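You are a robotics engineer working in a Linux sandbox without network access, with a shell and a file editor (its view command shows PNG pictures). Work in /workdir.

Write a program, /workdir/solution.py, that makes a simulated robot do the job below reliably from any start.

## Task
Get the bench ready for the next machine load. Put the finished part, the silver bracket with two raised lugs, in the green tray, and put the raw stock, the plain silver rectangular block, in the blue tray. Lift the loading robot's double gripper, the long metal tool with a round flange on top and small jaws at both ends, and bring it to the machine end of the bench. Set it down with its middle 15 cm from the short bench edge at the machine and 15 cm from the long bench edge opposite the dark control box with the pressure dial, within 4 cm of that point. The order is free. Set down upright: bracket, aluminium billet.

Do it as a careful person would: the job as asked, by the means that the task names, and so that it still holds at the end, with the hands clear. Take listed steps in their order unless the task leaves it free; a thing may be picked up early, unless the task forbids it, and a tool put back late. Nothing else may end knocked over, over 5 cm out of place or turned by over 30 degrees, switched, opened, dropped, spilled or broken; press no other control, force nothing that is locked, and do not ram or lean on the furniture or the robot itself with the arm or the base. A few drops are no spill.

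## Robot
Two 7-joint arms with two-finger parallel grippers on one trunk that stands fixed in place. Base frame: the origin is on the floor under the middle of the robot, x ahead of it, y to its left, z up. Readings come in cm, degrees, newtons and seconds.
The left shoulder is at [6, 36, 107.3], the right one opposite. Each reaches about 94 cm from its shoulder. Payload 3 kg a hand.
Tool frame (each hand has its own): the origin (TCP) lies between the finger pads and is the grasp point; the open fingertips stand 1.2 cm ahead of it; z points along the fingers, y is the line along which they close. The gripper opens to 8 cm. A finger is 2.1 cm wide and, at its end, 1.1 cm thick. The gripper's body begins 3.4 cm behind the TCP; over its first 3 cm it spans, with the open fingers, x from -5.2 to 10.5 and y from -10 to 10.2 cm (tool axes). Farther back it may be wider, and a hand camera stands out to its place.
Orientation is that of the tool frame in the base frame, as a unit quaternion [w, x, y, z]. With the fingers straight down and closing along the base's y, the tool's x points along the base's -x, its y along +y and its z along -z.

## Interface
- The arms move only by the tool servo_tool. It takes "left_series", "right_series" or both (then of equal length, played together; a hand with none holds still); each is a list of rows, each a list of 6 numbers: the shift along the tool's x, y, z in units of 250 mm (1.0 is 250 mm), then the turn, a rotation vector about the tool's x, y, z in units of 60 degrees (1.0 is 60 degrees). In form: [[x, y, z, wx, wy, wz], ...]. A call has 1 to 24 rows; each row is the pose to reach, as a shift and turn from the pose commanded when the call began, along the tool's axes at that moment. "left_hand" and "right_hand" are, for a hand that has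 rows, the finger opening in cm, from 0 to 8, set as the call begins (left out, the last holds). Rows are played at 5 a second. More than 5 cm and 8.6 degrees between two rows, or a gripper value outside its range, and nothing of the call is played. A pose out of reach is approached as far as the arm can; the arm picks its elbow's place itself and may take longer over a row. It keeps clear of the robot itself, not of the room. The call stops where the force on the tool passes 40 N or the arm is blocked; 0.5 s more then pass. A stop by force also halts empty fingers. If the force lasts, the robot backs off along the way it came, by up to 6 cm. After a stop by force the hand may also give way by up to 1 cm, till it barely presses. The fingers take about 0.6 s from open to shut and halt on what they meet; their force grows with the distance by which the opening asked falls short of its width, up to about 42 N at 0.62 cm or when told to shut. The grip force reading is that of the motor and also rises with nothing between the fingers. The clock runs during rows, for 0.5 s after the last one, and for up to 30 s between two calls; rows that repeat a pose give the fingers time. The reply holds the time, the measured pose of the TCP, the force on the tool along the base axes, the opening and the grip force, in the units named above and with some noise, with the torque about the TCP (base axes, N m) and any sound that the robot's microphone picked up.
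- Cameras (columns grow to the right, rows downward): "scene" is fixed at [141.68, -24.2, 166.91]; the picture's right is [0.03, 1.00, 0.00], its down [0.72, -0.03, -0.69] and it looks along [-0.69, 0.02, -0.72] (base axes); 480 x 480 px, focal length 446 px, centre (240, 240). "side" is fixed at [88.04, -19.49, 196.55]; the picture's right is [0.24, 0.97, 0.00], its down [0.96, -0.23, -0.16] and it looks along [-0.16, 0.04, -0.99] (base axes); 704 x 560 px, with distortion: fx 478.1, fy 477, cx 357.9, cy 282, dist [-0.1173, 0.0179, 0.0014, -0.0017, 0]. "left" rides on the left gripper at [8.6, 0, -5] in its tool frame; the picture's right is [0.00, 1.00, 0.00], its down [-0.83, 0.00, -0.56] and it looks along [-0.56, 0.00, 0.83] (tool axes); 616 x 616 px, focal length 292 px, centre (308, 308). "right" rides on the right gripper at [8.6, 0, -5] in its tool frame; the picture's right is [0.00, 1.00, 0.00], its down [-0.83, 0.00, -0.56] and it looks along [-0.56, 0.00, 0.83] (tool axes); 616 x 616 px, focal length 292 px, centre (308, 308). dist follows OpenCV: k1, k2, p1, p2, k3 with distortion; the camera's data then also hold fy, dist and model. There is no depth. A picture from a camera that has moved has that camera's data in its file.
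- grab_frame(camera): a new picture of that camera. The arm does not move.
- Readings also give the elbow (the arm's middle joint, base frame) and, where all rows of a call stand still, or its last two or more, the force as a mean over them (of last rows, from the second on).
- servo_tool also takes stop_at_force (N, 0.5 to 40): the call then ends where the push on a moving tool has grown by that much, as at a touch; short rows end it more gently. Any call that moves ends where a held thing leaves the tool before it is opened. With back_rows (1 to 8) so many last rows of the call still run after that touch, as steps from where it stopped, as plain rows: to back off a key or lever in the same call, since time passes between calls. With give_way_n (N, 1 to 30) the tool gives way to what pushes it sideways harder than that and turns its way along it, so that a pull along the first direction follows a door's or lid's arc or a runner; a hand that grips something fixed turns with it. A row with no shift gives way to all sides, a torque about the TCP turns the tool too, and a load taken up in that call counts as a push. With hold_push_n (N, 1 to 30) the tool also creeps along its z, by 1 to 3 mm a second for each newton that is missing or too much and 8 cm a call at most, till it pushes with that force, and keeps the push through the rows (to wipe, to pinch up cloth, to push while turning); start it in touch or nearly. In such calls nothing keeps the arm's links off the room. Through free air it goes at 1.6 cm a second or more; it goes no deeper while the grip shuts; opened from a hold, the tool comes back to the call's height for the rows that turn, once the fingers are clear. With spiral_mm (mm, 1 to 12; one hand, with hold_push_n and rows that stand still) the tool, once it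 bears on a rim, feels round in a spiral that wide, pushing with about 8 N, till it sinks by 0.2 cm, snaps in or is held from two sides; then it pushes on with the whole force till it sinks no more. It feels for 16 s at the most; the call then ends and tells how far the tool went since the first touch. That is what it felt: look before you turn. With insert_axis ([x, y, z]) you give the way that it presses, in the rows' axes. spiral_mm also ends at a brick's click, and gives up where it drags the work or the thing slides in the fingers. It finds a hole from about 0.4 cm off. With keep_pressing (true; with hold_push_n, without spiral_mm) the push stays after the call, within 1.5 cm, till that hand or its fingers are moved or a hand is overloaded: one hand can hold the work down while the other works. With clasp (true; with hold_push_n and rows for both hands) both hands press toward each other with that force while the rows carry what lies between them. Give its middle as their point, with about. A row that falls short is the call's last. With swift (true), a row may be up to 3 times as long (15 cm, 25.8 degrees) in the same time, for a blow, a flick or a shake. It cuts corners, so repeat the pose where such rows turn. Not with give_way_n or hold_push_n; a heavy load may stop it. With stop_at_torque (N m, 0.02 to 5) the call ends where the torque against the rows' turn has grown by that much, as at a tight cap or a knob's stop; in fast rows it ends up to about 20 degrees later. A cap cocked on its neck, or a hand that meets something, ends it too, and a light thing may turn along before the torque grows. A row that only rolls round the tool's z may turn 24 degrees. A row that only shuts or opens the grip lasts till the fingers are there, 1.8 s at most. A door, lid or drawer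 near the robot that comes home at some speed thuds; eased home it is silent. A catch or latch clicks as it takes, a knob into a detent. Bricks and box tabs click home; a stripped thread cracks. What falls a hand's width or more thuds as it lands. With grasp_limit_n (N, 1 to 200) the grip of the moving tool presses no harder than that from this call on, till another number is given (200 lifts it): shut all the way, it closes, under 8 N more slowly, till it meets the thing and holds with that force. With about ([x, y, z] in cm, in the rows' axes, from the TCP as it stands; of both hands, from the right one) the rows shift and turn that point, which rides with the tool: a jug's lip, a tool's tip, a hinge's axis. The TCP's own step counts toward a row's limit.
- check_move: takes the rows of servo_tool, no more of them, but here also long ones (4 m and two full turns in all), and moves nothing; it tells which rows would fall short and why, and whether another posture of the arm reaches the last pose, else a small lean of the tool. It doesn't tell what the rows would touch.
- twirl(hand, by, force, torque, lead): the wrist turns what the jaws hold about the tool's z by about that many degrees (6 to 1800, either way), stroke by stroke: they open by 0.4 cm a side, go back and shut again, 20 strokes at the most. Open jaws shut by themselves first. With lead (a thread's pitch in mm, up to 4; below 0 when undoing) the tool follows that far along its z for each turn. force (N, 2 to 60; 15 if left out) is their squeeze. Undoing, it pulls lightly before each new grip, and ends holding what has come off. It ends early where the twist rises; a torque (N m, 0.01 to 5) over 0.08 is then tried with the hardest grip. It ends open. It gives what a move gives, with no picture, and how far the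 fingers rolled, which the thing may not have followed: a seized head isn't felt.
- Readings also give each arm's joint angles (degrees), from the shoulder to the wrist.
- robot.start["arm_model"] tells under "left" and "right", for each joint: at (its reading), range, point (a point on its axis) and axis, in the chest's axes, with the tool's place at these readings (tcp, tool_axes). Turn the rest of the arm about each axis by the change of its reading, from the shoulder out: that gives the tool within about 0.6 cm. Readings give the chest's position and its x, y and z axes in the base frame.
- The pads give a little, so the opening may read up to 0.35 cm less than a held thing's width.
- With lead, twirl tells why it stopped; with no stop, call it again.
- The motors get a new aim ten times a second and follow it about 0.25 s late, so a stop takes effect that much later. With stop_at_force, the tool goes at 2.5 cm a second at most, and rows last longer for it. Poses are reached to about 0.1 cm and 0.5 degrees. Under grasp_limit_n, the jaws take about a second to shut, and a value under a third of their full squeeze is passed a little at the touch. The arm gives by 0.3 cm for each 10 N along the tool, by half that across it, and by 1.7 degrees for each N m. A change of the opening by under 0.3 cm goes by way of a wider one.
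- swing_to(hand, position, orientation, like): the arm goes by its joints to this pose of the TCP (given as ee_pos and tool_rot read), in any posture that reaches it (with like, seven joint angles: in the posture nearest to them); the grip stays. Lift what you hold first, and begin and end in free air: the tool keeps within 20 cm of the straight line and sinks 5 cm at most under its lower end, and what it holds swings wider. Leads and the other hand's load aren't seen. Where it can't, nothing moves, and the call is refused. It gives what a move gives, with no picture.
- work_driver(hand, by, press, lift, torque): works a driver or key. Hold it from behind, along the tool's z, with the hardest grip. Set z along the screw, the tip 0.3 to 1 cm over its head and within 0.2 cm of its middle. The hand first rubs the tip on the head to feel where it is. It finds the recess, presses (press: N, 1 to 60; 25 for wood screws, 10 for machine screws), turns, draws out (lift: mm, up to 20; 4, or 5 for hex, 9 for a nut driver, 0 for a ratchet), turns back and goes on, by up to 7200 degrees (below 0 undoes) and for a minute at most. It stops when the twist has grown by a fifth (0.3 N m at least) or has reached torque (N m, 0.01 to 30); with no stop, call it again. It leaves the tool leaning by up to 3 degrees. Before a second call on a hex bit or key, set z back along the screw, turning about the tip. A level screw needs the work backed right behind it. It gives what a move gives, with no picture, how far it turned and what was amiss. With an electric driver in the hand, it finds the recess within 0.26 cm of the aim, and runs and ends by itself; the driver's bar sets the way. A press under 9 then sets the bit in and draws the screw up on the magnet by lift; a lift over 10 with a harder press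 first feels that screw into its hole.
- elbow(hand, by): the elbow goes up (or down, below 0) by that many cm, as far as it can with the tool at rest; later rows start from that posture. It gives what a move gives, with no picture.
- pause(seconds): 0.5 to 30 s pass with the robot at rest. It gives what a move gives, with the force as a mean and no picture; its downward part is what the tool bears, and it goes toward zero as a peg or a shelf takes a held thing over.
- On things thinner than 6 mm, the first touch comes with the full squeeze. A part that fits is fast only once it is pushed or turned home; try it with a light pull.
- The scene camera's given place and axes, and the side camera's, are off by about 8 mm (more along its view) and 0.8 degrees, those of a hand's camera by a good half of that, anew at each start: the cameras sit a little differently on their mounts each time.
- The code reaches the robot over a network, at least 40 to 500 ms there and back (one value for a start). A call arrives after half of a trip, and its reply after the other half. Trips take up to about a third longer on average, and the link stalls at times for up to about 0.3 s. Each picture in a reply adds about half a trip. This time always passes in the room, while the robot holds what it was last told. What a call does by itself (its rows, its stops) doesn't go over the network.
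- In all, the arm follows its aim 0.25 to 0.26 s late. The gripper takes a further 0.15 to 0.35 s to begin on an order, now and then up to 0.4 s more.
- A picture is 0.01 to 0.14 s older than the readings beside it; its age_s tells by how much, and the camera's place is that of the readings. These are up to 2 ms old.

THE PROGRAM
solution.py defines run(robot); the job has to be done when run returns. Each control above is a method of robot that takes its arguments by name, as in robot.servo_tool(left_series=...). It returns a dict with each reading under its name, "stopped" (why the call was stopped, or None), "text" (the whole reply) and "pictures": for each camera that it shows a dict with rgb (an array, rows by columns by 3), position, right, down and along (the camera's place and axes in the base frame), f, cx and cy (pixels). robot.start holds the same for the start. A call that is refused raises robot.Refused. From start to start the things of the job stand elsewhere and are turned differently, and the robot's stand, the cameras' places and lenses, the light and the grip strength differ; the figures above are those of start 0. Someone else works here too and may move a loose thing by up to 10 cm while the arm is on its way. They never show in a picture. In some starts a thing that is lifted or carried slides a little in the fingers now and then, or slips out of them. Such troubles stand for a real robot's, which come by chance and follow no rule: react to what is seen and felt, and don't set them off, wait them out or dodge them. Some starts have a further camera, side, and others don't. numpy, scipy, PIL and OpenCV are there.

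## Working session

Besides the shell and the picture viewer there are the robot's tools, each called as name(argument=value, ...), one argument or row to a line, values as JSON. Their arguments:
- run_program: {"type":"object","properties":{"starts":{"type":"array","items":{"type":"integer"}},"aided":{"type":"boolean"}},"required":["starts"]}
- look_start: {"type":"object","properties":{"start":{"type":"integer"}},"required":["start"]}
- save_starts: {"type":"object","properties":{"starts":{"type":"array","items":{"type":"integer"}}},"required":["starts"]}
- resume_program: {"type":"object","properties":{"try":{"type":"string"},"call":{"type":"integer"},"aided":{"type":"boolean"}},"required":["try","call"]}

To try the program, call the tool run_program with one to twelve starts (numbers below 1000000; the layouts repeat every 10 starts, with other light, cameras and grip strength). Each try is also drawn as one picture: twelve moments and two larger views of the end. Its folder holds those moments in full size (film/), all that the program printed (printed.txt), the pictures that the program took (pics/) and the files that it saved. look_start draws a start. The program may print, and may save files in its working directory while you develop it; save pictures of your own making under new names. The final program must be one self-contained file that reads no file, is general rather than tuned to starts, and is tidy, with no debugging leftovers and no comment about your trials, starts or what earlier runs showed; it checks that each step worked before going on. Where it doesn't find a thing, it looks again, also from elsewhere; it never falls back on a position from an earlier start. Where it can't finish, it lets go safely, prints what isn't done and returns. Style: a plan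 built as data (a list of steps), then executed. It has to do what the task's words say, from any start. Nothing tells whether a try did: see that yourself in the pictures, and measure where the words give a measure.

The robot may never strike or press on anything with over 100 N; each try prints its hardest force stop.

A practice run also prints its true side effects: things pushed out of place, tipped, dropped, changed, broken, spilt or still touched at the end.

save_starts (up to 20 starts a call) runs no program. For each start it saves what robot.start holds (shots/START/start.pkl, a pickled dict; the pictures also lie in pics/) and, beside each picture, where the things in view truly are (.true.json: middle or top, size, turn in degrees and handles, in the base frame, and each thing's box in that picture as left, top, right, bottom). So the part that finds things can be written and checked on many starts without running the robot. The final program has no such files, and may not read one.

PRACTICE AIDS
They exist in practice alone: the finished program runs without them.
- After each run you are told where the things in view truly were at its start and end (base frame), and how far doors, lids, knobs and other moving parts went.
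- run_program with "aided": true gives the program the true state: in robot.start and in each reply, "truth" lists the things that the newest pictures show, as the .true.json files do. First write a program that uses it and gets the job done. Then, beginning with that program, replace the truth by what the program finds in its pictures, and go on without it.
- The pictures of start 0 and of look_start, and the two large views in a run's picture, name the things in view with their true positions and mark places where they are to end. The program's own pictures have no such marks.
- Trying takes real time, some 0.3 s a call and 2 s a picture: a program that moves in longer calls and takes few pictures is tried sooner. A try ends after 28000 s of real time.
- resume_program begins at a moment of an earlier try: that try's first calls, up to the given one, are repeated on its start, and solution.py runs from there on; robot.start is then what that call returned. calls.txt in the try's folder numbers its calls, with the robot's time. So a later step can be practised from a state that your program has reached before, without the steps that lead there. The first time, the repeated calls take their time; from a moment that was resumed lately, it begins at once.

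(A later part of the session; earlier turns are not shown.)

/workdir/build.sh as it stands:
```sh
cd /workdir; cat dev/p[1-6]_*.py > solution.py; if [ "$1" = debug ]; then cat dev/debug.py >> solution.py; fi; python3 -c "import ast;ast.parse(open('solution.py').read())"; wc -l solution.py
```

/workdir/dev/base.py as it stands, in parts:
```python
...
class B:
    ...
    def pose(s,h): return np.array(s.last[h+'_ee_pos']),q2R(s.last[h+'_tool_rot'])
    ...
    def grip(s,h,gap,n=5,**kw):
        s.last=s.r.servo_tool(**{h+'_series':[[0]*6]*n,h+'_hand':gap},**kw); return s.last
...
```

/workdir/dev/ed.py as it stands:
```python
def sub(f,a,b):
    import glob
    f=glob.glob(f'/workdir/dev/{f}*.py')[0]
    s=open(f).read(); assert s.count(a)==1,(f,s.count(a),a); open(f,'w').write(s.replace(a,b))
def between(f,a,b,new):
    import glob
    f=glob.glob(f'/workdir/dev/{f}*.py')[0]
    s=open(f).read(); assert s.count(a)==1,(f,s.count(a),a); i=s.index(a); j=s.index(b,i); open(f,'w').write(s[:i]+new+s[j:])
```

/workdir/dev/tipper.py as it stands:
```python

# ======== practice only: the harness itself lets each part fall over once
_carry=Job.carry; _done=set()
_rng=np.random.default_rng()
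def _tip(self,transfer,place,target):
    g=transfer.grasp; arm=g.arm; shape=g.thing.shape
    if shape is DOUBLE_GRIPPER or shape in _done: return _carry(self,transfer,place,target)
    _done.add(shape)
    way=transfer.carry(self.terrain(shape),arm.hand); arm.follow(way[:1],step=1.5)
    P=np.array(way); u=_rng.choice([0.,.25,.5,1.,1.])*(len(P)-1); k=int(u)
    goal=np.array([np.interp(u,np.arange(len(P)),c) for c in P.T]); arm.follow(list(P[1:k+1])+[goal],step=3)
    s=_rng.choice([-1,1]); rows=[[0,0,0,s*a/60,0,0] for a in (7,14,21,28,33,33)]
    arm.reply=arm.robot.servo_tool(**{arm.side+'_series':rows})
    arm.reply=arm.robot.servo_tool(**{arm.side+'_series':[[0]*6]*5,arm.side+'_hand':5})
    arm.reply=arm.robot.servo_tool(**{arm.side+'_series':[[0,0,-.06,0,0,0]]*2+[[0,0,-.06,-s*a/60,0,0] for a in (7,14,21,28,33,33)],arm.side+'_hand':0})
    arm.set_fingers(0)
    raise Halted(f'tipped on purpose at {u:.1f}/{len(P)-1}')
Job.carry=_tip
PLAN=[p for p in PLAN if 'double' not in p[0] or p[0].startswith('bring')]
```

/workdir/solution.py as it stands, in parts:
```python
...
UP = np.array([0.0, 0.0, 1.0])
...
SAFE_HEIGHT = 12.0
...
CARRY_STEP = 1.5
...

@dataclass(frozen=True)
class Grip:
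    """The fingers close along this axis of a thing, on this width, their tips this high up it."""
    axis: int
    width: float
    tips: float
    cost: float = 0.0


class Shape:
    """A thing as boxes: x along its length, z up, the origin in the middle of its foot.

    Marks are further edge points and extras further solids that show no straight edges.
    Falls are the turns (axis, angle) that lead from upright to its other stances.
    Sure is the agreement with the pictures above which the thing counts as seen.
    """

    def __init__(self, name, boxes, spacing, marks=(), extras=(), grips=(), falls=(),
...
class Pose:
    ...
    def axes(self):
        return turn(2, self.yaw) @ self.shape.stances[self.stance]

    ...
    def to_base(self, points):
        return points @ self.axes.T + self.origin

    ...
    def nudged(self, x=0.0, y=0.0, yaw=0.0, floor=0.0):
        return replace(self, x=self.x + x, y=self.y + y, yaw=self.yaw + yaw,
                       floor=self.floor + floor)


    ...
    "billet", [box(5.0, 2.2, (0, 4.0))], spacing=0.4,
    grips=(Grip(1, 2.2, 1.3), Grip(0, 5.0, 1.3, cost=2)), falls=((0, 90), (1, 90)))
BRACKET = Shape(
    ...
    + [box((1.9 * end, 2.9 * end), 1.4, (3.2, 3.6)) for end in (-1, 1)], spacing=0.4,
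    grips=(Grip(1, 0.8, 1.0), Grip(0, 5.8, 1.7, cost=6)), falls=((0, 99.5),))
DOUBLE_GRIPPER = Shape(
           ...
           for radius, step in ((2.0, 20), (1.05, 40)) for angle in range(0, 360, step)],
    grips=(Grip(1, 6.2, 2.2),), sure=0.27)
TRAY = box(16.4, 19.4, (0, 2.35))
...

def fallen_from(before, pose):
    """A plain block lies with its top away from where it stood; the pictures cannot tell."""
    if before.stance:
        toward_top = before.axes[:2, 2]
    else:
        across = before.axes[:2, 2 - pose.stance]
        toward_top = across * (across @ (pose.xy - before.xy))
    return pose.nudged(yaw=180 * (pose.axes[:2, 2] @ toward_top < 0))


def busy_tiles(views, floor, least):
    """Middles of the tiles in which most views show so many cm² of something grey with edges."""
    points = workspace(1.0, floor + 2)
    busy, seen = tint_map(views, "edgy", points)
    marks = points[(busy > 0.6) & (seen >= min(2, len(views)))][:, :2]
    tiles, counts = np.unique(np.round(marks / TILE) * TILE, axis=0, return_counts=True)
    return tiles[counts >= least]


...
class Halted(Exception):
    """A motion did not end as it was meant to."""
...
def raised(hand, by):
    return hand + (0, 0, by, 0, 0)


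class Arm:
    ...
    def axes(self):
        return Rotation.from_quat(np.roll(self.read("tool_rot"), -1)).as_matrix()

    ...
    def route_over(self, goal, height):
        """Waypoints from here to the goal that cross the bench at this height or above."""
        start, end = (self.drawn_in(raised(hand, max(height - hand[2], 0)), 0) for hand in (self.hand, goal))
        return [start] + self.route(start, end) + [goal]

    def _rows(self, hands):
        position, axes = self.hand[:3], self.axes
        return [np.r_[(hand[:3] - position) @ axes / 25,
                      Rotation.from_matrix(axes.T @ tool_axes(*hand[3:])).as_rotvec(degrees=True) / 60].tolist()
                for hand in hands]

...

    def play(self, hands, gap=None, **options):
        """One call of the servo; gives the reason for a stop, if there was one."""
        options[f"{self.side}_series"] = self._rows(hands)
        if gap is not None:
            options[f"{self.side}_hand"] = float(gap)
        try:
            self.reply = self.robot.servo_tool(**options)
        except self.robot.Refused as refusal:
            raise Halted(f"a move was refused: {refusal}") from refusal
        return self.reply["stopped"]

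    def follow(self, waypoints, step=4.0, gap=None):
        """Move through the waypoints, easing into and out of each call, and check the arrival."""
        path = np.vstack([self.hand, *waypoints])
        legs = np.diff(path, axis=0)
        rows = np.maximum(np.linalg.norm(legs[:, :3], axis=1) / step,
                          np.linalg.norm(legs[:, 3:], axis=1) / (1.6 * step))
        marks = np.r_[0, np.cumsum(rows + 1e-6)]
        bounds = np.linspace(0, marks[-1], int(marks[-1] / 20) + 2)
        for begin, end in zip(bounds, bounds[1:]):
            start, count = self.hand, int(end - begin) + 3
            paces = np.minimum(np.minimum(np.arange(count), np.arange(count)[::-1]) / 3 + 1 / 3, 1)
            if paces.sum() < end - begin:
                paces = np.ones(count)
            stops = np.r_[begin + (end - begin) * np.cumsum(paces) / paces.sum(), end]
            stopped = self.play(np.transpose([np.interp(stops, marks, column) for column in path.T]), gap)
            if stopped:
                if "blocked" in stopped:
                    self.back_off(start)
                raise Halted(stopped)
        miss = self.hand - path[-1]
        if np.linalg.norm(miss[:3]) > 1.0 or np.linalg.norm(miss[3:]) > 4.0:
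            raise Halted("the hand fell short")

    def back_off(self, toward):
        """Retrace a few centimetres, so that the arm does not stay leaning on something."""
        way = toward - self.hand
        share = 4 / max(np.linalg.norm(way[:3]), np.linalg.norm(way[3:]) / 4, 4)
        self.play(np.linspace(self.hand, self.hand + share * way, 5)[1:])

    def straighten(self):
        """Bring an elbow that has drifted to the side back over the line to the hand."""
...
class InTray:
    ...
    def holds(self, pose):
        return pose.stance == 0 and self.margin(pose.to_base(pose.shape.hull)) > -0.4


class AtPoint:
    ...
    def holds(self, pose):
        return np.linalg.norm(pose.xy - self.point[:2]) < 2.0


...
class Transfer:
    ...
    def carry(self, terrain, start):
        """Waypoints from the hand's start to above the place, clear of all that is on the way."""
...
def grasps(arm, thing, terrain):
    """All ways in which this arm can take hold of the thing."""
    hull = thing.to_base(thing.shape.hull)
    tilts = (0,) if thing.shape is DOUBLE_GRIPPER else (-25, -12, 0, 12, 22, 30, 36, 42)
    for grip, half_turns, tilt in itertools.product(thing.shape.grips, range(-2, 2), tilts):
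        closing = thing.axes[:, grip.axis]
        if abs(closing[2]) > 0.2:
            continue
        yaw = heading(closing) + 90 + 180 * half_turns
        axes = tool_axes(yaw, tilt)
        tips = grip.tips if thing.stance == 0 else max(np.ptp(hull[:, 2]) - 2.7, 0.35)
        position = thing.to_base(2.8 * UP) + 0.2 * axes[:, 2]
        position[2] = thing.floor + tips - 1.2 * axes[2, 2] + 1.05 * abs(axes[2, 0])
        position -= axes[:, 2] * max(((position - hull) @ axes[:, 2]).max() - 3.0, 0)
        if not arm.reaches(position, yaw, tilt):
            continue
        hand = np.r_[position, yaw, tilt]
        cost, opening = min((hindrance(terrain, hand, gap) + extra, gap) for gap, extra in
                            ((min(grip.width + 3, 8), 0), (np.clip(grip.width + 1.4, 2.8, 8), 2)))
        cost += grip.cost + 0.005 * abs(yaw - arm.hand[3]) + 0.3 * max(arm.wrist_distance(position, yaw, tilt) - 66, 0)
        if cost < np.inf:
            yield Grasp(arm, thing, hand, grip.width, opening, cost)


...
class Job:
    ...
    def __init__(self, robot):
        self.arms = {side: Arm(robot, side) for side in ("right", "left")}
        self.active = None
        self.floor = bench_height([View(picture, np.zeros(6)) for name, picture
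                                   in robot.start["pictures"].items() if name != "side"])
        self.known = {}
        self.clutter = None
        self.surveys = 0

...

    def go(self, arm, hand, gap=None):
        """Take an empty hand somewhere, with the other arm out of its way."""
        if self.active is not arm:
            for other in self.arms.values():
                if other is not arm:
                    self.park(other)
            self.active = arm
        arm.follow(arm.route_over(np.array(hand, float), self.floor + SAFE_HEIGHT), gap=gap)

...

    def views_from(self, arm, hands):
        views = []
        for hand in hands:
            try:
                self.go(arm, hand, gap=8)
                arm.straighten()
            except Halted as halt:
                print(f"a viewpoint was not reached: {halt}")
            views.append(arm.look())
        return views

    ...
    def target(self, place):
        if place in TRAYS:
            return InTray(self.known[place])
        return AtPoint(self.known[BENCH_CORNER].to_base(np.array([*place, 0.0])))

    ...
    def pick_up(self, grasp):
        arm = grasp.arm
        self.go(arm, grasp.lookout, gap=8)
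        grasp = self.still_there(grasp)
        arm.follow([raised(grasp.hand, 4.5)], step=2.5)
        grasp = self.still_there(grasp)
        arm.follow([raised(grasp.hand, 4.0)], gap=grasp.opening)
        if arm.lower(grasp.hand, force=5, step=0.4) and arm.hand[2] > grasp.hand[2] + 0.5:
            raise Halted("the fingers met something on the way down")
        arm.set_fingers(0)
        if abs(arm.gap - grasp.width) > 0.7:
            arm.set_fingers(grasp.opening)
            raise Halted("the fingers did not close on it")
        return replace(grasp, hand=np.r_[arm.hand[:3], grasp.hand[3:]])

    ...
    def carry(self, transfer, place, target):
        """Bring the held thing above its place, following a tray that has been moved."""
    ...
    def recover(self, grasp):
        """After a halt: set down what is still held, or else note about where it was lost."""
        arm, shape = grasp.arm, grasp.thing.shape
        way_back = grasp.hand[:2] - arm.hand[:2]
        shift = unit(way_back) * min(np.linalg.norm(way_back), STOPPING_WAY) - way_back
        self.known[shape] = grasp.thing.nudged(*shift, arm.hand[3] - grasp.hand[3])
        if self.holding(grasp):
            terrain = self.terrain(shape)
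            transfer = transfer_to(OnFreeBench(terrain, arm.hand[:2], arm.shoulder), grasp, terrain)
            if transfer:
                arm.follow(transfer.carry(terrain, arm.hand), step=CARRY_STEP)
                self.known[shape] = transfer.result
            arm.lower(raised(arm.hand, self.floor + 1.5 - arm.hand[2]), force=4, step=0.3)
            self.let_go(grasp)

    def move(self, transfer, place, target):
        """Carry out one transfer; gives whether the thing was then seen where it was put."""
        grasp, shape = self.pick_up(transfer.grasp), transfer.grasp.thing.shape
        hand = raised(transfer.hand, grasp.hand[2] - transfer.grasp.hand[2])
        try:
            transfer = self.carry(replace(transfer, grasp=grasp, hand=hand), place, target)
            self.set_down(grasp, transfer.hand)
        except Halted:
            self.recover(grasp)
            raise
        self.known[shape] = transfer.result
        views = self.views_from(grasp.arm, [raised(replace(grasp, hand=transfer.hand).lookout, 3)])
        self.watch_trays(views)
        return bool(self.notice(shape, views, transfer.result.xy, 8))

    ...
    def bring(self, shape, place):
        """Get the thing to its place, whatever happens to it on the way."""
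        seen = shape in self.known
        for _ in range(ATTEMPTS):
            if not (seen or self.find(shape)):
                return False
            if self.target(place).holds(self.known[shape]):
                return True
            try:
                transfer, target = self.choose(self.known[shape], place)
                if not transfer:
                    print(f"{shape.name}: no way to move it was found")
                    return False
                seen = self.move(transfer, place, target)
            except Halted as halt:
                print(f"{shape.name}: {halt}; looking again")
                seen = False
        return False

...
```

run_program(
  starts=[31,33,35,37],
  aided=true,
)

```text
start 31: the program ran to its end; ended at 290 s after 111 calls; force stops 0; side effects: billet was dropped, not set down; picture: runs/011_start31/film.png
truly, at the start (base frame, cm): clamped bracket middle [66.6, 18.1, 86.8], turned 84.0 degrees; out tray top [85.0, -12.0, 85.4], turned 180.0 degrees; aluminium billet middle [58.1, -2.7, 87.0], turned -46.0 degrees; tray top [84.7, -52.2, 85.4], turned 165.0 degrees; double gripper middle [64.3, -17.7, 87.3], turned -84.0 degrees; loading bench top top [84.0, 0.0, 85.0], turned -180.0 degrees; second gripper left jaw middle [65.3, -27.2, 86.3], slid to 0.0 (shut 0.0, open 0.5); second gripper right jaw middle [68.2, -26.9, 86.3], slid to 0.0 (shut 0.0, open 0.5); first gripper left jaw middle [63.2, -8.1, 86.3], slid to 0.0 (shut 0.0, open 0.5); first gripper right jaw middle [66.1, -7.8, 86.3], slid to 0.0 (shut 0.0, open 0.5)
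truly, at the end (base frame, cm): clamped bracket middle [83.9, -13.9, 87.2], turned 144.0 degrees; out tray top [85.0, -12.0, 85.4], turned 180.0 degrees; aluminium billet middle [81.5, -55.2, 87.4], turned -46.0 degrees; tray top [84.7, -52.2, 85.4], turned 164.0 degrees; double gripper middle [61.6, -55.9, 87.3], turned -83.0 degrees; loading bench top top [84.0, 0.0, 85.0], turned -180.0 degrees; blank parts tray middle [84.7, -52.2, 86.2], turned 164.0 degrees; first gripper right jaw middle [63.4, -46.0, 86.3], slid to 0.0 (shut 0.0, open 0.5); second gripper right jaw middle [65.6, -65.1, 86.3], slid to 0.0 (shut 0.0, open 0.5); first gripper left jaw middle [60.5, -46.4, 86.3], slid to 0.0 (shut 0.0, open 0.5); second gripper left jaw middle [62.7, -65.4, 86.3], slid to 0.0 (shut 0.0, open 0.5); clamp lever middle [111.4, -40.2, 92.5], turned to 60.0 degrees (shut 0.0, open 60.0); level button middle [111.5, -28.8, 90.3], slid to -0.0 (shut 0.0, open 0.4); load tilt button middle [111.5, -23.0, 90.3], slid to -0.0 (shut 0.0, open 0.4); finished parts tray middle [85.0, -12.0, 86.2], turned 180.0 degrees; air valve middle [112.5, -16.5, 92.5], turned to 90.0 degrees (shut 0.0, open 90.0)
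truly, parts that move: second gripper left jaw slides from 0 (shut) to 5 (open) mm: 0 at the start, 0 to 0 on the way, 0 at the end; second gripper right jaw slides from 0 (shut) to 5 (open) mm: 0 at the start, 0 to 0 on the way, 0 at the end; first gripper left jaw slides from 0 (shut) to 5 (open) mm: 0 at the start, 0 to 0 on the way, 0 at the end; first gripper right jaw slides from 0 (shut) to 5 (open) mm: 0 at the start, 0 to 0 on the way, 0 at the end; gauge lift lever turns from 0 (shut) to 55 (open) degrees: -0 at the start, -0 to -0 on the way, -0 at the end; gauge plunger slides from 0 (shut) to 25 (open) mm: -0 at the start, -0 to -0 on the way, -0 at the end; air valve turns from 0 (shut) to 90 (open) degrees: 90 at the start, 90 to 90 on the way, 90 at the end; load tilt button slides from 0 (shut) to 4 (open) mm: -0 at the start, -0 to -0 on the way, -0 at the end
bracket: tipped on purpose at 0.0/3; looking again | billet: a move was refused: row 1 steps farther than a row can; nothin | a viewpoint was not reached: a move was refused: row 1 steps farther t | a viewpoint was not reached: a move was refused: row 1 steps farther t | a viewpoint was not reached: a move was refused: row 1 steps farther t | a viewpoint was not reached: a move was refused: row 1 steps farther t | a viewpoint was not reached: a move was refused: row 1 steps farther t | a viewpoint was not reached: a move was refused: row 1 steps farther t | take the hands clear: a move was ref

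start 33: the program ran to its end; ended at 271 s after 99 calls; force stops 0; side effects: bracket tipped; billet tipped; picture: runs/011_start33/film.png
truly, at the start (base frame, cm): clamped bracket middle [57.8, 6.4, 86.8], turned 45.0 degrees; out tray top [90.0, -17.0, 85.4], turned 180.0 degrees; aluminium billet middle [75.6, -3.7, 87.0], turned 164.0 degrees; tray top [92.7, -45.6, 85.4], turned 13.0 degrees; double gripper middle [72.3, -24.6, 87.3], turned -86.0 degrees; loading bench top top [89.0, -5.0, 85.0], turned -180.0 degrees; chip brush middle [85.5, 6.2, 85.8], turned -90.0 degrees; sponge middle [92.5, 13.0, 86.6]; second gripper left jaw middle [73.0, -34.2, 86.3], slid to 0.0 (shut 0.0, open 0.5); first gripper left jaw middle [71.5, -15.1, 86.3], slid to 0.0 (shut 0.0, open 0.5); first gripper right jaw middle [74.4, -14.8, 86.3], slid to 0.0 (shut 0.0, open 0.5); second gripper right jaw middle [75.9, -33.9, 86.3], slid to 0.0 (shut 0.0, open 0.5); cleaning cloth middle [90.3, 30.3, 85.1]
truly, at the end (base frame, cm): clamped bracket middle [89.8, -21.2, 86.4], turned -64.0 degrees; out tray top [90.0, -17.0, 85.4], turned 180.0 degrees; aluminium billet middle [77.1, -8.1, 86.1], turned 166.0 degrees; tray top [92.7, -45.6, 85.4], turned 13.0 degrees; double gripper middle [66.7, -60.9, 87.3], turned -86.0 degrees; loading bench top top [89.0, -5.0, 85.0], turned -180.0 degrees; first gripper left jaw middle [66.0, -51.4, 86.3], slid to 0.0 (shut 0.0, open 0.5); first gripper right jaw middle [68.9, -51.1, 86.3], slid to 0.0 (shut 0.0, open 0.5)
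truly, parts that move: second gripper left jaw slides from 0 (shut) to 5 (open) mm: 0 at the start, 0 to 0 on the way, 0 at the end; first gripper left jaw slides from 0 (shut) to 5 (open) mm: 0 at the start, 0 to 0 on the way, 0 at the end; first gripper right jaw slides from 0 (shut) to 5 (open) mm: 0 at the start, 0 to 0 on the way, 0 at the end; second gripper right jaw slides from 0 (shut) to 5 (open) mm: 0 at the start, 0 to 0 on the way, 0 at the end; gauge lift lever turns from 0 (shut) to 55 (open) degrees: -0 at the start, -0 to -0 on the way, -0 at the end; load tilt button slides from 0 (shut) to 4 (open) mm: -0 at the start, -0 to -0 on the way, -0 at the end; air valve turns from 0 (shut) to 90 (open) degrees: 90 at the start, 90 to 90 on the way, 90 at the end; gauge plunger slides from 0 (shut) to 25 (open) mm: -0 at the start, -0 to -0 on the way, -0 at the end
bracket: it is not where it was; looking again | bracket: tipped on purpose at 3.0/3; looking again | bracket: no way to move it was found | NOT DONE: bring the bracket to its place | billet: tipped on purpose at 0.0/4; looking again | billet: no way to move it was found | NOT DONE: bring the billet to its place | bracket: no way to move it was found | NOT DONE: see the bracket at its place | billet: no way to move it was found | NOT DONE: see the billet at its place

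start 35: the program ran to its end; ended at 446 s after 176 calls; force stops 0; side effects: billet tipped; picture: runs/011_start35/film.png
truly, at the start (base frame, cm): clamped bracket middle [54.5, 17.0, 86.8], turned 139.0 degrees; out tray top [85.0, -22.0, 85.4], turned 180.0 degrees; aluminium billet middle [51.4, -12.8, 87.0], turned -50.0 degrees; tray top [88.8, -46.3, 85.4], turned -165.0 degrees; double gripper middle [60.8, -31.6, 87.3], turned -38.0 degrees; loading bench top top [84.0, -10.0, 85.0], turned -180.0 degrees; first gripper left jaw middle [53.3, -25.7, 86.3], slid to 0.0 (shut 0.0, open 0.5); first gripper right jaw middle [55.1, -23.4, 86.3], slid to 0.0 (shut 0.0, open 0.5); second gripper left jaw middle [68.3, -37.6, 86.3], slid to 0.0 (shut 0.0, open 0.5); second gripper right jaw middle [70.1, -35.3, 86.3], slid to 0.0 (shut 0.0, open 0.5); chip brush middle [80.5, 1.2, 85.8], turned -90.0 degrees
truly, at the end (base frame, cm): clamped bracket middle [85.1, -22.0, 87.2], turned 114.0 degrees; out tray top [85.0, -22.0, 85.4], turned 180.0 degrees; aluminium billet middle [85.4, -44.3, 87.4], turned -67.0 degrees; tray top [88.8, -46.3, 85.4], turned -165.0 degrees; double gripper middle [62.2, -66.9, 87.3], turned -38.0 degrees; loading bench top top [84.0, -10.0, 85.0], turned -180.0 degrees; first gripper right jaw middle [56.4, -58.7, 86.3], slid to 0.0 (shut 0.0, open 0.5); first gripper left jaw middle [54.6, -61.0, 86.3], slid to 0.0 (shut 0.0, open 0.5)
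truly, parts that move: first gripper left jaw slides from 0 (shut) to 5 (open) mm: 0 at the start, 0 to 0 on the way, 0 at the end; first gripper right jaw slides from 0 (shut) to 5 (open) mm: 0 at the start, 0 to 0 on the way, 0 at the end; second gripper left jaw slides from 0 (shut) to 5 (open) mm: 0 at the start, 0 to 0 on the way, 0 at the end; second gripper right jaw slides from 0 (shut) to 5 (open) mm: 0 at the start, 0 to 0 on the way, 0 at the end; gauge lift lever turns from 0 (shut) to 55 (open) degrees: -0 at the start, -0 to -0 on the way, -0 at the end; spray bottle trigger turns from 0 (shut) to 20 (open) degrees: -0 at the start, -0 to -0 on the way, -0 at the end; air valve turns from 0 (shut) to 90 (open) degrees: 90 at the start, 90 to 90 on the way, 90 at the end; load tilt button slides from 0 (shut) to 4 (open) mm: -0 at the start, -0 to -0 on the way, -0 at the end
bracket: tipped on purpose at 1.0/4; looking again | billet: it is not where it was; looking again | billet: tipped on purpose at 0.0/3; looking again

start 37: the program ran to its end; ended at 451 s after 165 calls; force stops 0; side effects: none; picture: runs/011_start37/film.png
truly, at the start (base frame, cm): clamped bracket middle [52.7, 3.3, 86.8], turned 74.0 degrees; out tray top [85.0, -17.0, 85.4], turned 180.0 degrees; aluminium billet middle [66.2, 7.9, 87.0], turned -6.0 degrees; tray top [96.0, -40.9, 85.4], turned 174.0 degrees; double gripper middle [59.8, -19.3, 87.3], turned -24.0 degrees; loading bench top top [84.0, -5.0, 85.0], turned -180.0 degrees; second gripper left jaw middle [68.6, -23.2, 86.3], slid to 0.0 (shut 0.0, open 0.5); first gripper left jaw middle [51.0, -15.5, 86.3], slid to 0.0 (shut 0.0, open 0.5); second gripper right jaw middle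 [69.8, -20.5, 86.3], slid to 0.0 (shut 0.0, open 0.5); first gripper right jaw middle [52.2, -12.8, 86.3], slid to 0.0 (shut 0.0, open 0.5); finished parts tray middle [85.0, -17.0, 86.2], turned 180.0 degrees
truly, at the end (base frame, cm): clamped bracket middle [84.9, -16.9, 87.2], turned 116.0 degrees; out tray top [85.0, -17.0, 85.4], turned -180.0 degrees; aluminium billet middle [93.8, -41.6, 87.4], turned -5.0 degrees; tray top [96.0, -40.9, 85.4], turned 174.0 degrees; double gripper middle [62.5, -61.9, 87.3], turned -25.0 degrees; loading bench top top [84.0, -5.0, 85.0], turned -180.0 degrees; first gripper right jaw middle [55.0, -55.3, 86.3], slid to 0.0 (shut 0.0, open 0.5); first gripper left jaw middle [53.8, -57.9, 86.3], slid to 0.0 (shut 0.0, open 0.5)
truly, parts that move: second gripper left jaw slides from 0 (shut) to 5 (open) mm: 0 at the start, 0 to 0 on the way, 0 at the end; first gripper left jaw slides from 0 (shut) to 5 (open) mm: 0 at the start, 0 to 0 on the way, 0 at the end; second gripper right jaw slides from 0 (shut) to 5 (open) mm: 0 at the start, 0 to 0 on the way, 0 at the end; first gripper right jaw slides from 0 (shut) to 5 (open) mm: 0 at the start, 0 to 0 on the way, 0 at the end; gauge lift lever turns from 0 (shut) to 55 (open) degrees: -0 at the start, -0 to -0 on the way, -0 at the end; gauge plunger slides from 0 (shut) to 25 (open) mm: -0 at the start, -0 to -0 on the way, -0 at the end; air valve turns from 0 (shut) to 90 (open) degrees: 90 at the start, 90 to 90 on the way, 90 at the end; load tilt button slides from 0 (shut) to 4 (open) mm: -0 at the start, -0 to -0 on the way, -0 at the end
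double gripper: stopped in row 12 (right hand): the held thing left th | bracket: it is not where it was; looking again | bracket: tipped on purpose at 0.8/3; looking again | billet: stopped in row 7 (right hand): the held thing left the tool; t
```

```bash
cd /workdir; for s in 31 33 35 37; do echo == $s; sed -n '/bring the double/,$p' runs/011_start$s/debug.txt | grep -vE 'still|touch$|^done|viewpoint' | cut -c1-165 | head -34; done
```

```text
== 31
  [44] choose 1s right w 0.8 open 3.8 pick [ 66.6  18.1  87.5 174.8  22. ] put [ 85.  -12.   87.9 174.8  22. ] cost 2.2 InTray
    [51] t=144.1 right [66.54, 18.06, 87.61] gap 0.7 F [-0.2, -0.8, 0.0] 
    [56] t=154.6 right [65.9, 17.34, 94.15] gap 0.02 F [0.1, -0.6, -0.9] 
    [57] t=156.4 right [65.9, 17.33, 94.15] gap 0.02 F [0.8, -0.1, 0.5] 
bracket: tipped on purpose at 0.0/3; looking again
      truth clamped bracket [67.2, 16.7, 86.8] yaw 144.0 tilt 0
  [63] recognise 2v 11t 5s bracket (67.2,16.8) yaw 54 st 0 sc 0.74 err 0.06 -0.4 [(1, 0.34), (0, 0.26), (1, 0.3)]
  [66] choose 1s right w 0.8 open 3.8 pick [ 67.2  16.8  87.4  53.6 -12. ] put [ 84.  -13.9  87.8  53.6 -12. ] cost 1.8 InTray
    [73] t=201.7 right [67.21, 16.8, 87.46] gap 0.72 F [0.3, 0.6, 0.3] 
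      truth clamped bracket [84.0, -14.0, 92.1] yaw 144.0 tilt 0
      truth clamped bracket [83.9, -13.9, 87.2] yaw 144.0 tilt 0
  [84] recognise 1v 4t 1s bracket (83.9,-13.9) yaw 54 st 0 sc 0.63 err 0.02 -0.3 [(1, 0.26), (1, 0.25), (0, 0.24)]
  [85] choose 2s right w 2.2 open 5.2 pick [ 58.   -2.7  87.7 134.4  12. ] put [ 84.8 -52.2  88.1 134.4  12. ] cost 1.1 InTray
    [92] t=249.6 right [57.96, -2.67, 87.66] gap 2.19 F [0.7, 0.6, 0.1] 
    [95] note ['right hand out of reach, approached as far as the arm can: row 3 (row 3: the arm is stretched; short by 0.1 cm and 5.0 degrees)']
    [97] t=263.2 right [84.83, -51.78, 94.51] gap 0.0 F [-0.5, 1.0, 0.4] 
billet: a move was refused: row 1 steps farther than a row can; nothing moved; looking again
      truth aluminium billet [81.5, -55.2, 87.4] yaw -46.0 tilt 0
  [99] recognise 2v 14t 3s billet (81.4,-55.3) yaw 134 st 0 sc 0.71 err 0.09 -0.1 [(2, 0.42), (0, 0.3), (2, 0.3)]
  [101] recognise 2v 13t 4s bracket (83.7,-13.8) yaw 52 st 0 sc 0.49 err 0.22 -2.2 [(1, 0.46), (1, 0.3), (1, 0.26)]
  [103] recognise 2v 13t 3s billet (81.4,-55.3) yaw 134 st 0 sc 0.72 err 0.09 -0.1 [(2, 0.41), (0, 0.33), (2, 0.28)]
take the hands clear: a move was refused: row 1 steps farther than a row can; nothing moved
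NOT DONE: take the hands clear
elbow y min -43.36
== 33
  [43] choose 2s right w 0.8 open 3.8 pick [ 58.    6.3  87.7 -44.4 -25. ] put [ 89.2 -17.1  88.1   0.6 -25. ] cost 2.3 InTray
      truth clamped bracket [66.3, 9.2, 86.8] yaw 50.0 tilt 0
bracket: it is not where it was; looking again
  [53] recognise 2v 11t 4s bracket (66.5,9.2) yaw 141 st 0 sc 0.70 err 0.19 0.7 [(1, 0.31), (0, 0.26), (1, 0.24)]
  [54] choose 1s right w 0.8 open 3.8 pick [ 66.6   9.1  87.7 -39.3 -25. ] put [ 89.2 -18.1  88.1  -9.3 -25. ] cost 2.4 InTray
    [61] t=162.4 right [66.38, 9.19, 87.61] gap 0.7 F [-0.1, -0.9, 0.5] 
    [66] t=175.1 right [88.5, -18.82, 94.53] gap 0.0 F [0.2, 0.5, -0.6] 
    [67] t=176.8 right [88.51, -18.86, 94.4] gap 0.0 F [0.6, -1.0, -0.7] 
bracket: tipped on purpose at 3.0/3; looking again
      truth clamped bracket [89.8, -21.2, 86.4] yaw -64.0 tilt 100
  [71] recognise 2v 24t 11s bracket (89.8,-21.3) yaw 25 st 1 sc 0.64 err 0.07 -0.6 [(1, 0.31), (0, 0.28), (1, 0.24)]
  [71] choose 0s None
bracket: no way to move it was found
NOT DONE: bring the bracket to its place
  [72] choose 1s right w 2.2 open 5.2 pick [ 75.8  -3.8  88.  -15.6 -25. ] put [ 90.7 -45.2  88.4 -15.6 -25. ] cost 2.2 InTray
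    [79] t=209.9 right [75.81, -3.76, 87.95] gap 2.15 F [0.1, -0.5, 0.3] 
    [84] t=219.8 right [75.09, -4.44, 94.53] gap 0.0 F [-0.2, 0.7, 0.2] 
    [85] t=221.5 right [75.09, -4.44, 94.53] gap 0.0 F [-1.2, -0.1, 0.3] 
billet: tipped on purpose at 0.0/4; looking again
      truth aluminium billet [77.1, -8.1, 86.1] yaw 166.0 tilt 90
  [89] recognise 2v 13t 5s billet (77.2,-8.1) yaw 167 st 1 sc 0.79 err 0.11 0.5 [(1, 0.38), (2, 0.4), (1, 0.33)]
  [89] choose 0s None
billet: no way to move it was found
NOT DONE: bring the billet to its place
  [93] tray update blue tray (92.7,-45.6) yaw 13 st 0 sc 0.81 err 0.02 0.2
  [93] recognise 2v 23t 9s bracket (89.8,-21.3) yaw 25 st 1 sc 0.68 err 0.09 -1.0 [(0, 0.29), (1, 0.25), (1, 0.2)]
  [93] choose 0s None
bracket: no way to move it was found
NOT DONE: see the bracket at its place
  [97] recognise 2v 14t 4s billet (77.2,-8.1) yaw 166 st 1 sc 0.74 err 0.10 0.4 [(1, 0.34), (1, 0.32), (2, 0.31)]
  [97] choose 0s None
billet: no way to move it was found
NOT DONE: see the billet at its place
elbow y min -45.76
== 35
  [44] choose 2s right w 0.8 open 3.8 pick [ 54.7  17.   87.4  49.2 -12. ] put [ 85.1 -22.   87.8  49.2 -12. ] cost 1.2 InTray
    [52] t=133.6 right [54.82, 17.28, 87.3] gap 0.74 F [0.5, 0.1, -0.5] 
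    [57] t=144.0 right [62.71, 6.81, 93.94] gap 0.04 F [0.1, -0.4, -0.8] 
    [58] t=145.6 right [62.78, 6.82, 93.88] gap 0.04 F [1.1, -0.3, -0.3] 
bracket: tipped on purpose at 1.0/4; looking again
      truth clamped bracket [62.8, 6.0, 86.0] yaw -64.0 tilt 100
  [64] recognise 2v 12t 5s bracket (62.9,5.9) yaw 26 st 1 sc 0.63 err 0.13 0.2 [(0, 0.39), (1, 0.22), (0, 0.19)]
  [67] choose 2s right w 5.8 open 8 pick [ 63.3   5.1  86.9 116.2 -25. ] put [ 59.9   3.3  88.2 116.2  54. ] cost 17.0 OnFreeBench
    [74] t=185.9 right [63.13, 5.24, 86.88] gap 5.71 F [0.4, 0.5, -0.8] 
      truth clamped bracket [60.1, 3.0, 86.8] yaw 114.0 tilt 0
  [83] recognise 1v 5t 2s bracket (60.2,3.0) yaw 24 st 0 sc 0.67 err 0.05 0.5 [(1, 0.24), (0, 0.23), (1, 0.18)]
  [84] choose 2s right w 0.8 open 3.8 pick [ 60.2   3.   87.4 204.5  12. ] put [ 85.2 -22.   87.8 204.5  12. ] cost 1.2 InTray
    [91] t=228.4 right [60.09, 3.02, 87.42] gap 0.76 F [0.7, 0.2, 0.1] 
      truth clamped bracket [85.1, -22.2, 92.4] yaw 115.0 tilt 0
  [95] tray update green tray (85.0,-22.1) yaw -0 st 0 sc 0.76 err 0.06 -0.1
      truth clamped bracket [85.1, -22.0, 87.2] yaw 114.0 tilt 0
  [102] recognise 1v 5t 1s bracket (85.1,-22.0) yaw 24 st 0 sc 0.69 err 0.05 0.4 [(0, 0.28), (0, 0.27), (1, 0.23)]
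  [103] choose 1s right w 2.2 open 5.2 pick [ 51.6 -12.9  87.7 130.2  12. ] put [ 86.3 -43.9  88.1 130.2  12. ] cost 1.5 InTray
      truth aluminium billet [58.3, -19.5, 87.0] yaw -49.0 tilt 0
billet: it is not where it was; looking again
  [111] recognise 2v 10t 4s billet (58.4,-19.5) yaw 132 st 0 sc 0.78 err 0.08 0.7 [(2, 0.39), (0, 0.3), (0, 0.27)]
  [112] choose 1s right w 2.2 open 5.2 pick [ 58.4 -19.5  87.7 131.7  12. ] put [ 86.3 -43.9  88.1 131.7  12. ] cost 1.3 InTray
    [119] t=289.4 right [58.4, -19.45, 87.59] gap 2.15 F [0.3, -0.4, 0.9] 
    [124] t=298.8 right [57.52, -19.75, 94.38] gap 0.02 F [-0.1, -0.3, -0.4] 
    [125] t=300.4 right [57.59, -19.72, 94.36] gap 0.02 F [0.3, -0.3, 0.3] 
billet: tipped on purpose at 0.0/3; looking again
      truth aluminium billet [67.3, -9.8, 86.1] yaw -82.0 tilt 90
  [131] recognise 2v 11t 5s billet (67.3,-9.8) yaw 98 st 1 sc 0.68 err 0.03 -0.1 [(0, 0.33), (1, 0.29), (2, 0.28)]
  [132] choose 2s right w 5.0 open 8.0 pick [ 68.   -9.7  86.9 187.9 -25. ] put [ 65.4  -6.1  88.  187.9  54. ] cost 19.3 OnFreeBench
    [139] t=331.9 right [68.02, -9.64, 86.92] gap 4.96 F [1.1, -0.3, 0.5] 
      truth aluminium billet [65.6, -6.1, 87.0] yaw -83.0 tilt 180
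  [149] tray update green tray (85.0,-21.9) yaw -0 st 0 sc 0.78 err 0.10 -0.4
  [149] recognise 1v 4t 2s billet (65.6,-6.1) yaw 98 st 0 sc 0.69 err 0.05 0.5 [(2, 0.45), (1, 0.23), (0, 0.17)]
  [150] choose 2s right w 2.2 open 5.2 pick [65.7 -6.1 87.7 97.5 12. ] put [ 85.3 -44.2  88.1 112.5  12. ] cost 1.8 InTray
== 37
  [59] choose 2s right w 0.8 open 3.8 pick [ 52.7   3.2  87.4 -16.3 -12. ] put [ 85.  -17.1  87.8 -16.3 -12. ] cost 0.8 InTray
      truth clamped bracket [55.0, -4.2, 86.8] yaw 65.0 tilt 0
bracket: it is not where it was; looking again
  [68] recognise 2v 13t 7s bracket (55.1,-4.3) yaw 155 st 0 sc 0.75 err 0.18 -0.0 [(0, 0.42), (1, 0.32)]
  [69] choose 2s right w 0.8 open 3.8 pick [ 55.2  -4.3  87.4 -25.  -12. ] put [ 85.  -18.1  87.8 -25.  -12. ] cost 1.1 InTray
    [76] t=197.9 right [55.17, -4.38, 87.47] gap 0.72 F [-0.1, 0.1, 0.8] 
    [81] t=208.3 right [62.04, -8.39, 94.11] gap 0.04 F [0.0, -0.1, 0.2] 
    [82] t=210.1 right [62.05, -8.39, 94.1] gap 0.04 F [0.3, 0.6, 0.6] 
bracket: tipped on purpose at 0.8/3; looking again
      truth clamped bracket [61.6, -8.4, 86.0] yaw -65.0 tilt 100
  [86] recognise 2v 14t 7s bracket (61.6,-8.5) yaw 25 st 1 sc 0.68 err 0.14 -0.0 [(0, 0.42), (1, 0.23), (1, 0.18)]
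  [87] choose 2s right w 5.8 open 8 pick [ 62.   -9.3  86.9 115.  -25. ] put [ 62.9  -8.7  88.1 115.   54. ] cost 16.6 OnFreeBench
    [94] t=242.3 right [62.09, -9.37, 86.89] gap 5.73 F [-0.2, 0.3, -0.3] 
      truth clamped bracket [63.2, -9.2, 86.8] yaw 116.0 tilt 0
  [103] tray update green tray (85.0,-16.9) yaw 0 st 0 sc 0.79 err 0.09 0.1
  [103] recognise 1v 4t 1s bracket (63.2,-9.3) yaw 26 st 0 sc 0.66 err 0.07 -0.2 [(1, 0.33), (1, 0.31), (0, 0.24)]
  [104] choose 2s right w 0.8 open 3.8 pick [ 63.3  -9.2  87.4  25.8 -12. ] put [ 85.  -16.9  87.8  25.8 -12. ] cost 1.2 InTray
    [111] t=285.4 right [63.34, -9.16, 87.39] gap 0.72 F [-0.1, -0.2, 0.0] 
      truth clamped bracket [84.9, -17.1, 91.8] yaw 116.0 tilt 1
  [114] tray update green tray (84.9,-17.1) yaw -0 st 0 sc 0.76 err 0.13 -0.0
      truth clamped bracket [84.9, -16.9, 87.2] yaw 116.0 tilt 0
  [120] recognise 1v 6t 2s bracket (85.0,-17.0) yaw 26 st 0 sc 0.64 err 0.10 -0.3 [(0, 0.3), (1, 0.26), (1, 0.24)]
  [121] choose 1s right w 2.2 open 5.2 pick [ 66.3   7.8  87.9 173.9  36. ] put [ 94.  -41.7  88.3 173.9  36. ] cost 4.2 InTray
    [129] t=331.3 right [66.28, 7.78, 87.88] gap 2.15 F [-0.3, -0.4, 1.0] 
    [130] t=333.7 right [66.29, 7.78, 93.61] gap 0.01 F [0.6, 0.4, -0.2] stopped in row 7 (right hand): the held thing left the tool
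billet: stopped in row 7 (right hand): the held thing left the tool; the commanded pose is now the measured one; looking again
  [136] recognise 2v 14t 5s billet (66.2,8.0) yaw -5 st 0 sc 0.74 err 0.14 -0.2 [(1, 0.38), (2, 0.33), (0, 0.3)]
  [137] choose 1s right w 2.2 open 5.2 pick [ 66.4   8.   87.9 174.8  36. ] put [ 94.  -41.7  88.3 174.8  36. ] cost 3.6 InTray
    [144] t=366.4 right [66.32, 7.95, 87.8] gap 2.14 F [1.0, 1.2, 0.9] 
      truth aluminium billet [93.9, -41.7, 92.9] yaw -5.0 tilt 1
      truth aluminium billet [93.8, -41.6, 87.4] yaw -5.0 tilt 0
  [155] recognise 1v 5t 1s billet (93.8,-41.7) yaw -4 st 0 sc 0.73 err 0.08 0.8 [(2, 0.58), (1, 0.26), (0, 0.23)]
  [159] recognise 2v 23t 15s bracket (85.0,-17.0) yaw 26 st 0 sc 0.73 err 0.10 -0.1 [(1, 0.43), (1, 0.43), (1, 0.37)]
  [164] recognise 2v 16t 6s billet (93.9,-41.7) yaw -4 st 0 sc 0.75 err 0.09 1.3 [(2, 0.55), (2, 0.29), (2, 0.27)]
```

```bash
cd /workdir; sed -n '/look over/,/bring the double/p' runs/011_start37/debug.txt | grep -vE 'still' | cut -c1-165; python3 - <<'E'
import sys; sys.path.insert(0,'dev')
from ed import *
between('p2','@dataclass(frozen=True)\nclass Grip','class Shape','''@dataclass(frozen=True)
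class Grip:
    """The fingers close along this axis of a thing, on this width.

    They aim at this height of the thing; if it stands, their tips stay this far above its foot.
    """
    axis: int
    width: float
    height: float
    tips: float = 0.0
    cost: float = 0.0


''')
sub('p2','grips=(Grip(1, 2.2, 1.3), Grip(0, 5.0, 1.3, cost=2)), falls=((0, 90), (1, 90)))','grips=(Grip(1, 2.2, 2.8, 1.3), Grip(0, 5.0, 2.8, 1.3, cost=2), Grip(2, 4.0, 2.0)),\n    falls=((0, 90), (1, 90)))')
sub('p2','grips=(Grip(1, 0.8, 1.0), Grip(0, 5.8, 1.7, cost=6)), falls=((0, 99.5),))','grips=(Grip(1, 0.8, 2.8, 1.0), Grip(0, 5.8, 2.8, 1.7, cost=6), Grip(2, 3.1, 1.5)),\n    falls=((0, 99.5),))')
sub('p2','Grip(1, 6.2, 2.2)','Grip(1, 6.2, 3.0, 2.2)')
sub('p5','thing.to_base(2.8 * UP)','thing.to_base(grip.height * UP)')
sub('p4','''        options[f"{self.side}_series"] = self._rows(hands)
''','''        options[f"{self.side}_series"] = self._rows(hands)
''')
sub('p4','''        path = np.vstack([self.hand, *waypoints])
''','''        self.level()
        path = np.vstack([self.hand, *waypoints])
''')
sub('p4','''    def back_off(''','''    def level(self):
        """Take out a sideways lean that a halted move has left in the hand."""
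        row = np.array(self._rows([self.hand])[0])
        count = int(np.linalg.norm(row[3:]) * 60 / 3)
        if count:
            rows = np.linspace(0 * row, row, min(count, 23) + 2)[1:].tolist()
            self.servo(rows)

    def back_off(''')
between('p4','    def play(self','    def follow(','''    def servo(self, rows, gap=None, **options):
        """One call of the servo; gives the reason for a stop, if there was one."""
        options[f"{self.side}_series"] = rows
        if gap is not None:
            options[f"{self.side}_hand"] = float(gap)
        try:
            self.reply = self.robot.servo_tool(**options)
        except self.robot.Refused as refusal:
            raise Halted(f"a move was refused: {refusal}") from refusal
        return self.reply["stopped"]

    def play(self, hands, gap=None, **options):
        return self.servo(self._rows(hands), gap, **options)

''')
sub('p4','''            rows = np.linspace(0 * row, row, min(count, 23) + 2)[1:].tolist()
            self.servo(rows)
''','''            self.servo(np.linspace(0 * row, row, min(count, 23) + 2)[1:].tolist())
''')
between('p6','    def go(self','    def views_from','''    def travel(self, arm, hand):
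        """Take an empty hand somewhere: first up and clear, then across with the fingers open."""
        route = arm.route_over(hand, self.floor + SAFE_HEIGHT)
        if arm.hand[2] < self.floor + 9.5:
            arm.follow([route.pop(0)], step=2.0)
        arm.follow(route, gap=8)

    def park(self, arm):
        home = np.array([42.0, 44.0 * arm.sign, self.floor + 32, 0, 0])
        if np.abs(arm.hand - home).max() > 3:
            self.travel(arm, home)
            arm.straighten()

    def make_way(self, arm):
        """Park the other arm, so that this one has the bench to itself."""
        self.active = arm
        for other in self.arms.values():
            if other is not arm:
                self.park(other)

''')
sub('p6','''        views = []
        for hand in hands:
            try:
                self.go(arm, hand, gap=8)
''','''        self.make_way(arm)
        views = []
        for hand in hands:
            try:
                self.travel(arm, hand)
''')
sub('p6','''        for other in self.arms.values():
            if other is not grasp.arm:
                self.park(other)
        return grasp''','''        self.make_way(grasp.arm)
        return grasp''')
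sub('p6','self.go(arm, grasp.lookout, gap=8)','self.travel(arm, grasp.lookout)')
sub('p6','''                arm.follow(transfer.carry(terrain, arm.hand), step=CARRY_STEP)
                self.known[shape] = transfer.result
''','''                with suppress(Halted):
                    arm.follow(transfer.carry(terrain, arm.hand), step=CARRY_STEP)
                    self.known[shape] = transfer.result
''')
sub('p6','''        hand = raised(transfer.hand, grasp.hand[2] - transfer.grasp.hand[2])
        try:
''','''        hand = raised(transfer.hand, grasp.hand[2] - transfer.grasp.hand[2])
        self.not_set_down.add(shape)
        try:
''')
sub('p6','''            raise
        self.known[shape] = transfer.result
''','''            raise
        self.not_set_down.remove(shape)
        self.known[shape] = transfer.result
''')
sub('p6','''        self.known = {}
        self.clutter = None
''','''        self.known, self.not_set_down = {}, set()
        self.clutter = None
''')
sub('p6','if self.target(place).holds(self.known[shape]):','if self.target(place).holds(self.known[shape]) and shape not in self.not_set_down:')
between('p3','def fallen_from','def busy_tiles','''def fallen_from(before, pose):
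    """Tell a plain block's top by how far it has rolled from where it stood."""
    if before.stance:
        toward_top = before.axes[:2, 2]
    else:
        across = before.axes[:2, 2 - pose.stance]
        rolled = across @ (pose.xy - before.xy)
        toward_top = across * rolled * (1 if abs(rolled) < 2.4 * (3.1, 4.5)[pose.stance - 1] else -1)
    return pose.nudged(yaw=180 * (pose.axes[:2, 2] @ toward_top < 0))


''')
E
sed -i 's/(7,14,21,28,33,33)/(6,12,18,24,24,24)/g' dev/tipper.py; sed -i 's/^PLAN=.*/PLAN=[p for p in PLAN if "double" not in p[0]]/' dev/tipper.py
sh build.sh debug; cat dev/tipper.py >> solution.py
```

```text
done: look over the bench
  [26] choose 0s right w 6.2 open 8 pick [ 60.4 -18.1  88.4 -23.6   0. ] put [ 63.1 -60.7  88.4 -23.6   0. ] cost 0.1 AtPoint
    [33] t=95.4 right [60.53, -18.13, 88.35] gap 6.19 F [-1.1, -0.3, 2.1] 
    [35] t=100.5 right [61.16, -30.71, 93.4] gap 0.0 F [0.3, -0.5, 0.0] stopped in row 12 (right hand): the held thing left the tool
double gripper: stopped in row 12 (right hand): the held thing left the tool; the commanded pose is now the measured one; looking again
      truth double gripper [60.2, -25.6, 87.3] yaw -24.0 tilt 0
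  [41] recognise 2v 18t 4s double gripper (60.9,-24.4) yaw 156 st 0 sc 0.64 err 1.36 -0.3 [(0, 0.24), (0, 0.14), (0, 0.14)]
  [42] choose 0s right w 6.2 open 8 pick [ 60.9 -24.4  88.4 -24.3   0. ] put [ 63.1 -60.7  88.4 -24.3   0. ] cost 0.2 AtPoint
    [49] t=128.1 right [60.94, -24.39, 88.44] gap 6.2 F [1.0, 1.3, 0.3] 
    [54] t=145.2 right [63.19, -60.67, 88.43] gap 6.2 F [0.5, -0.2, -6.4] stopped in row 18 (right hand): touch
      truth double gripper [62.5, -61.9, 87.3] yaw -25.0 tilt 0
  [58] recognise 1v 6t 1s double gripper (63.1,-60.7) yaw 155 st 0 sc 0.55 err 1.32 0.3 [(0, 0.12), (0, 0.13), (0, 0.11)]
done: bring the double gripper to its place
1386 solution.py
```

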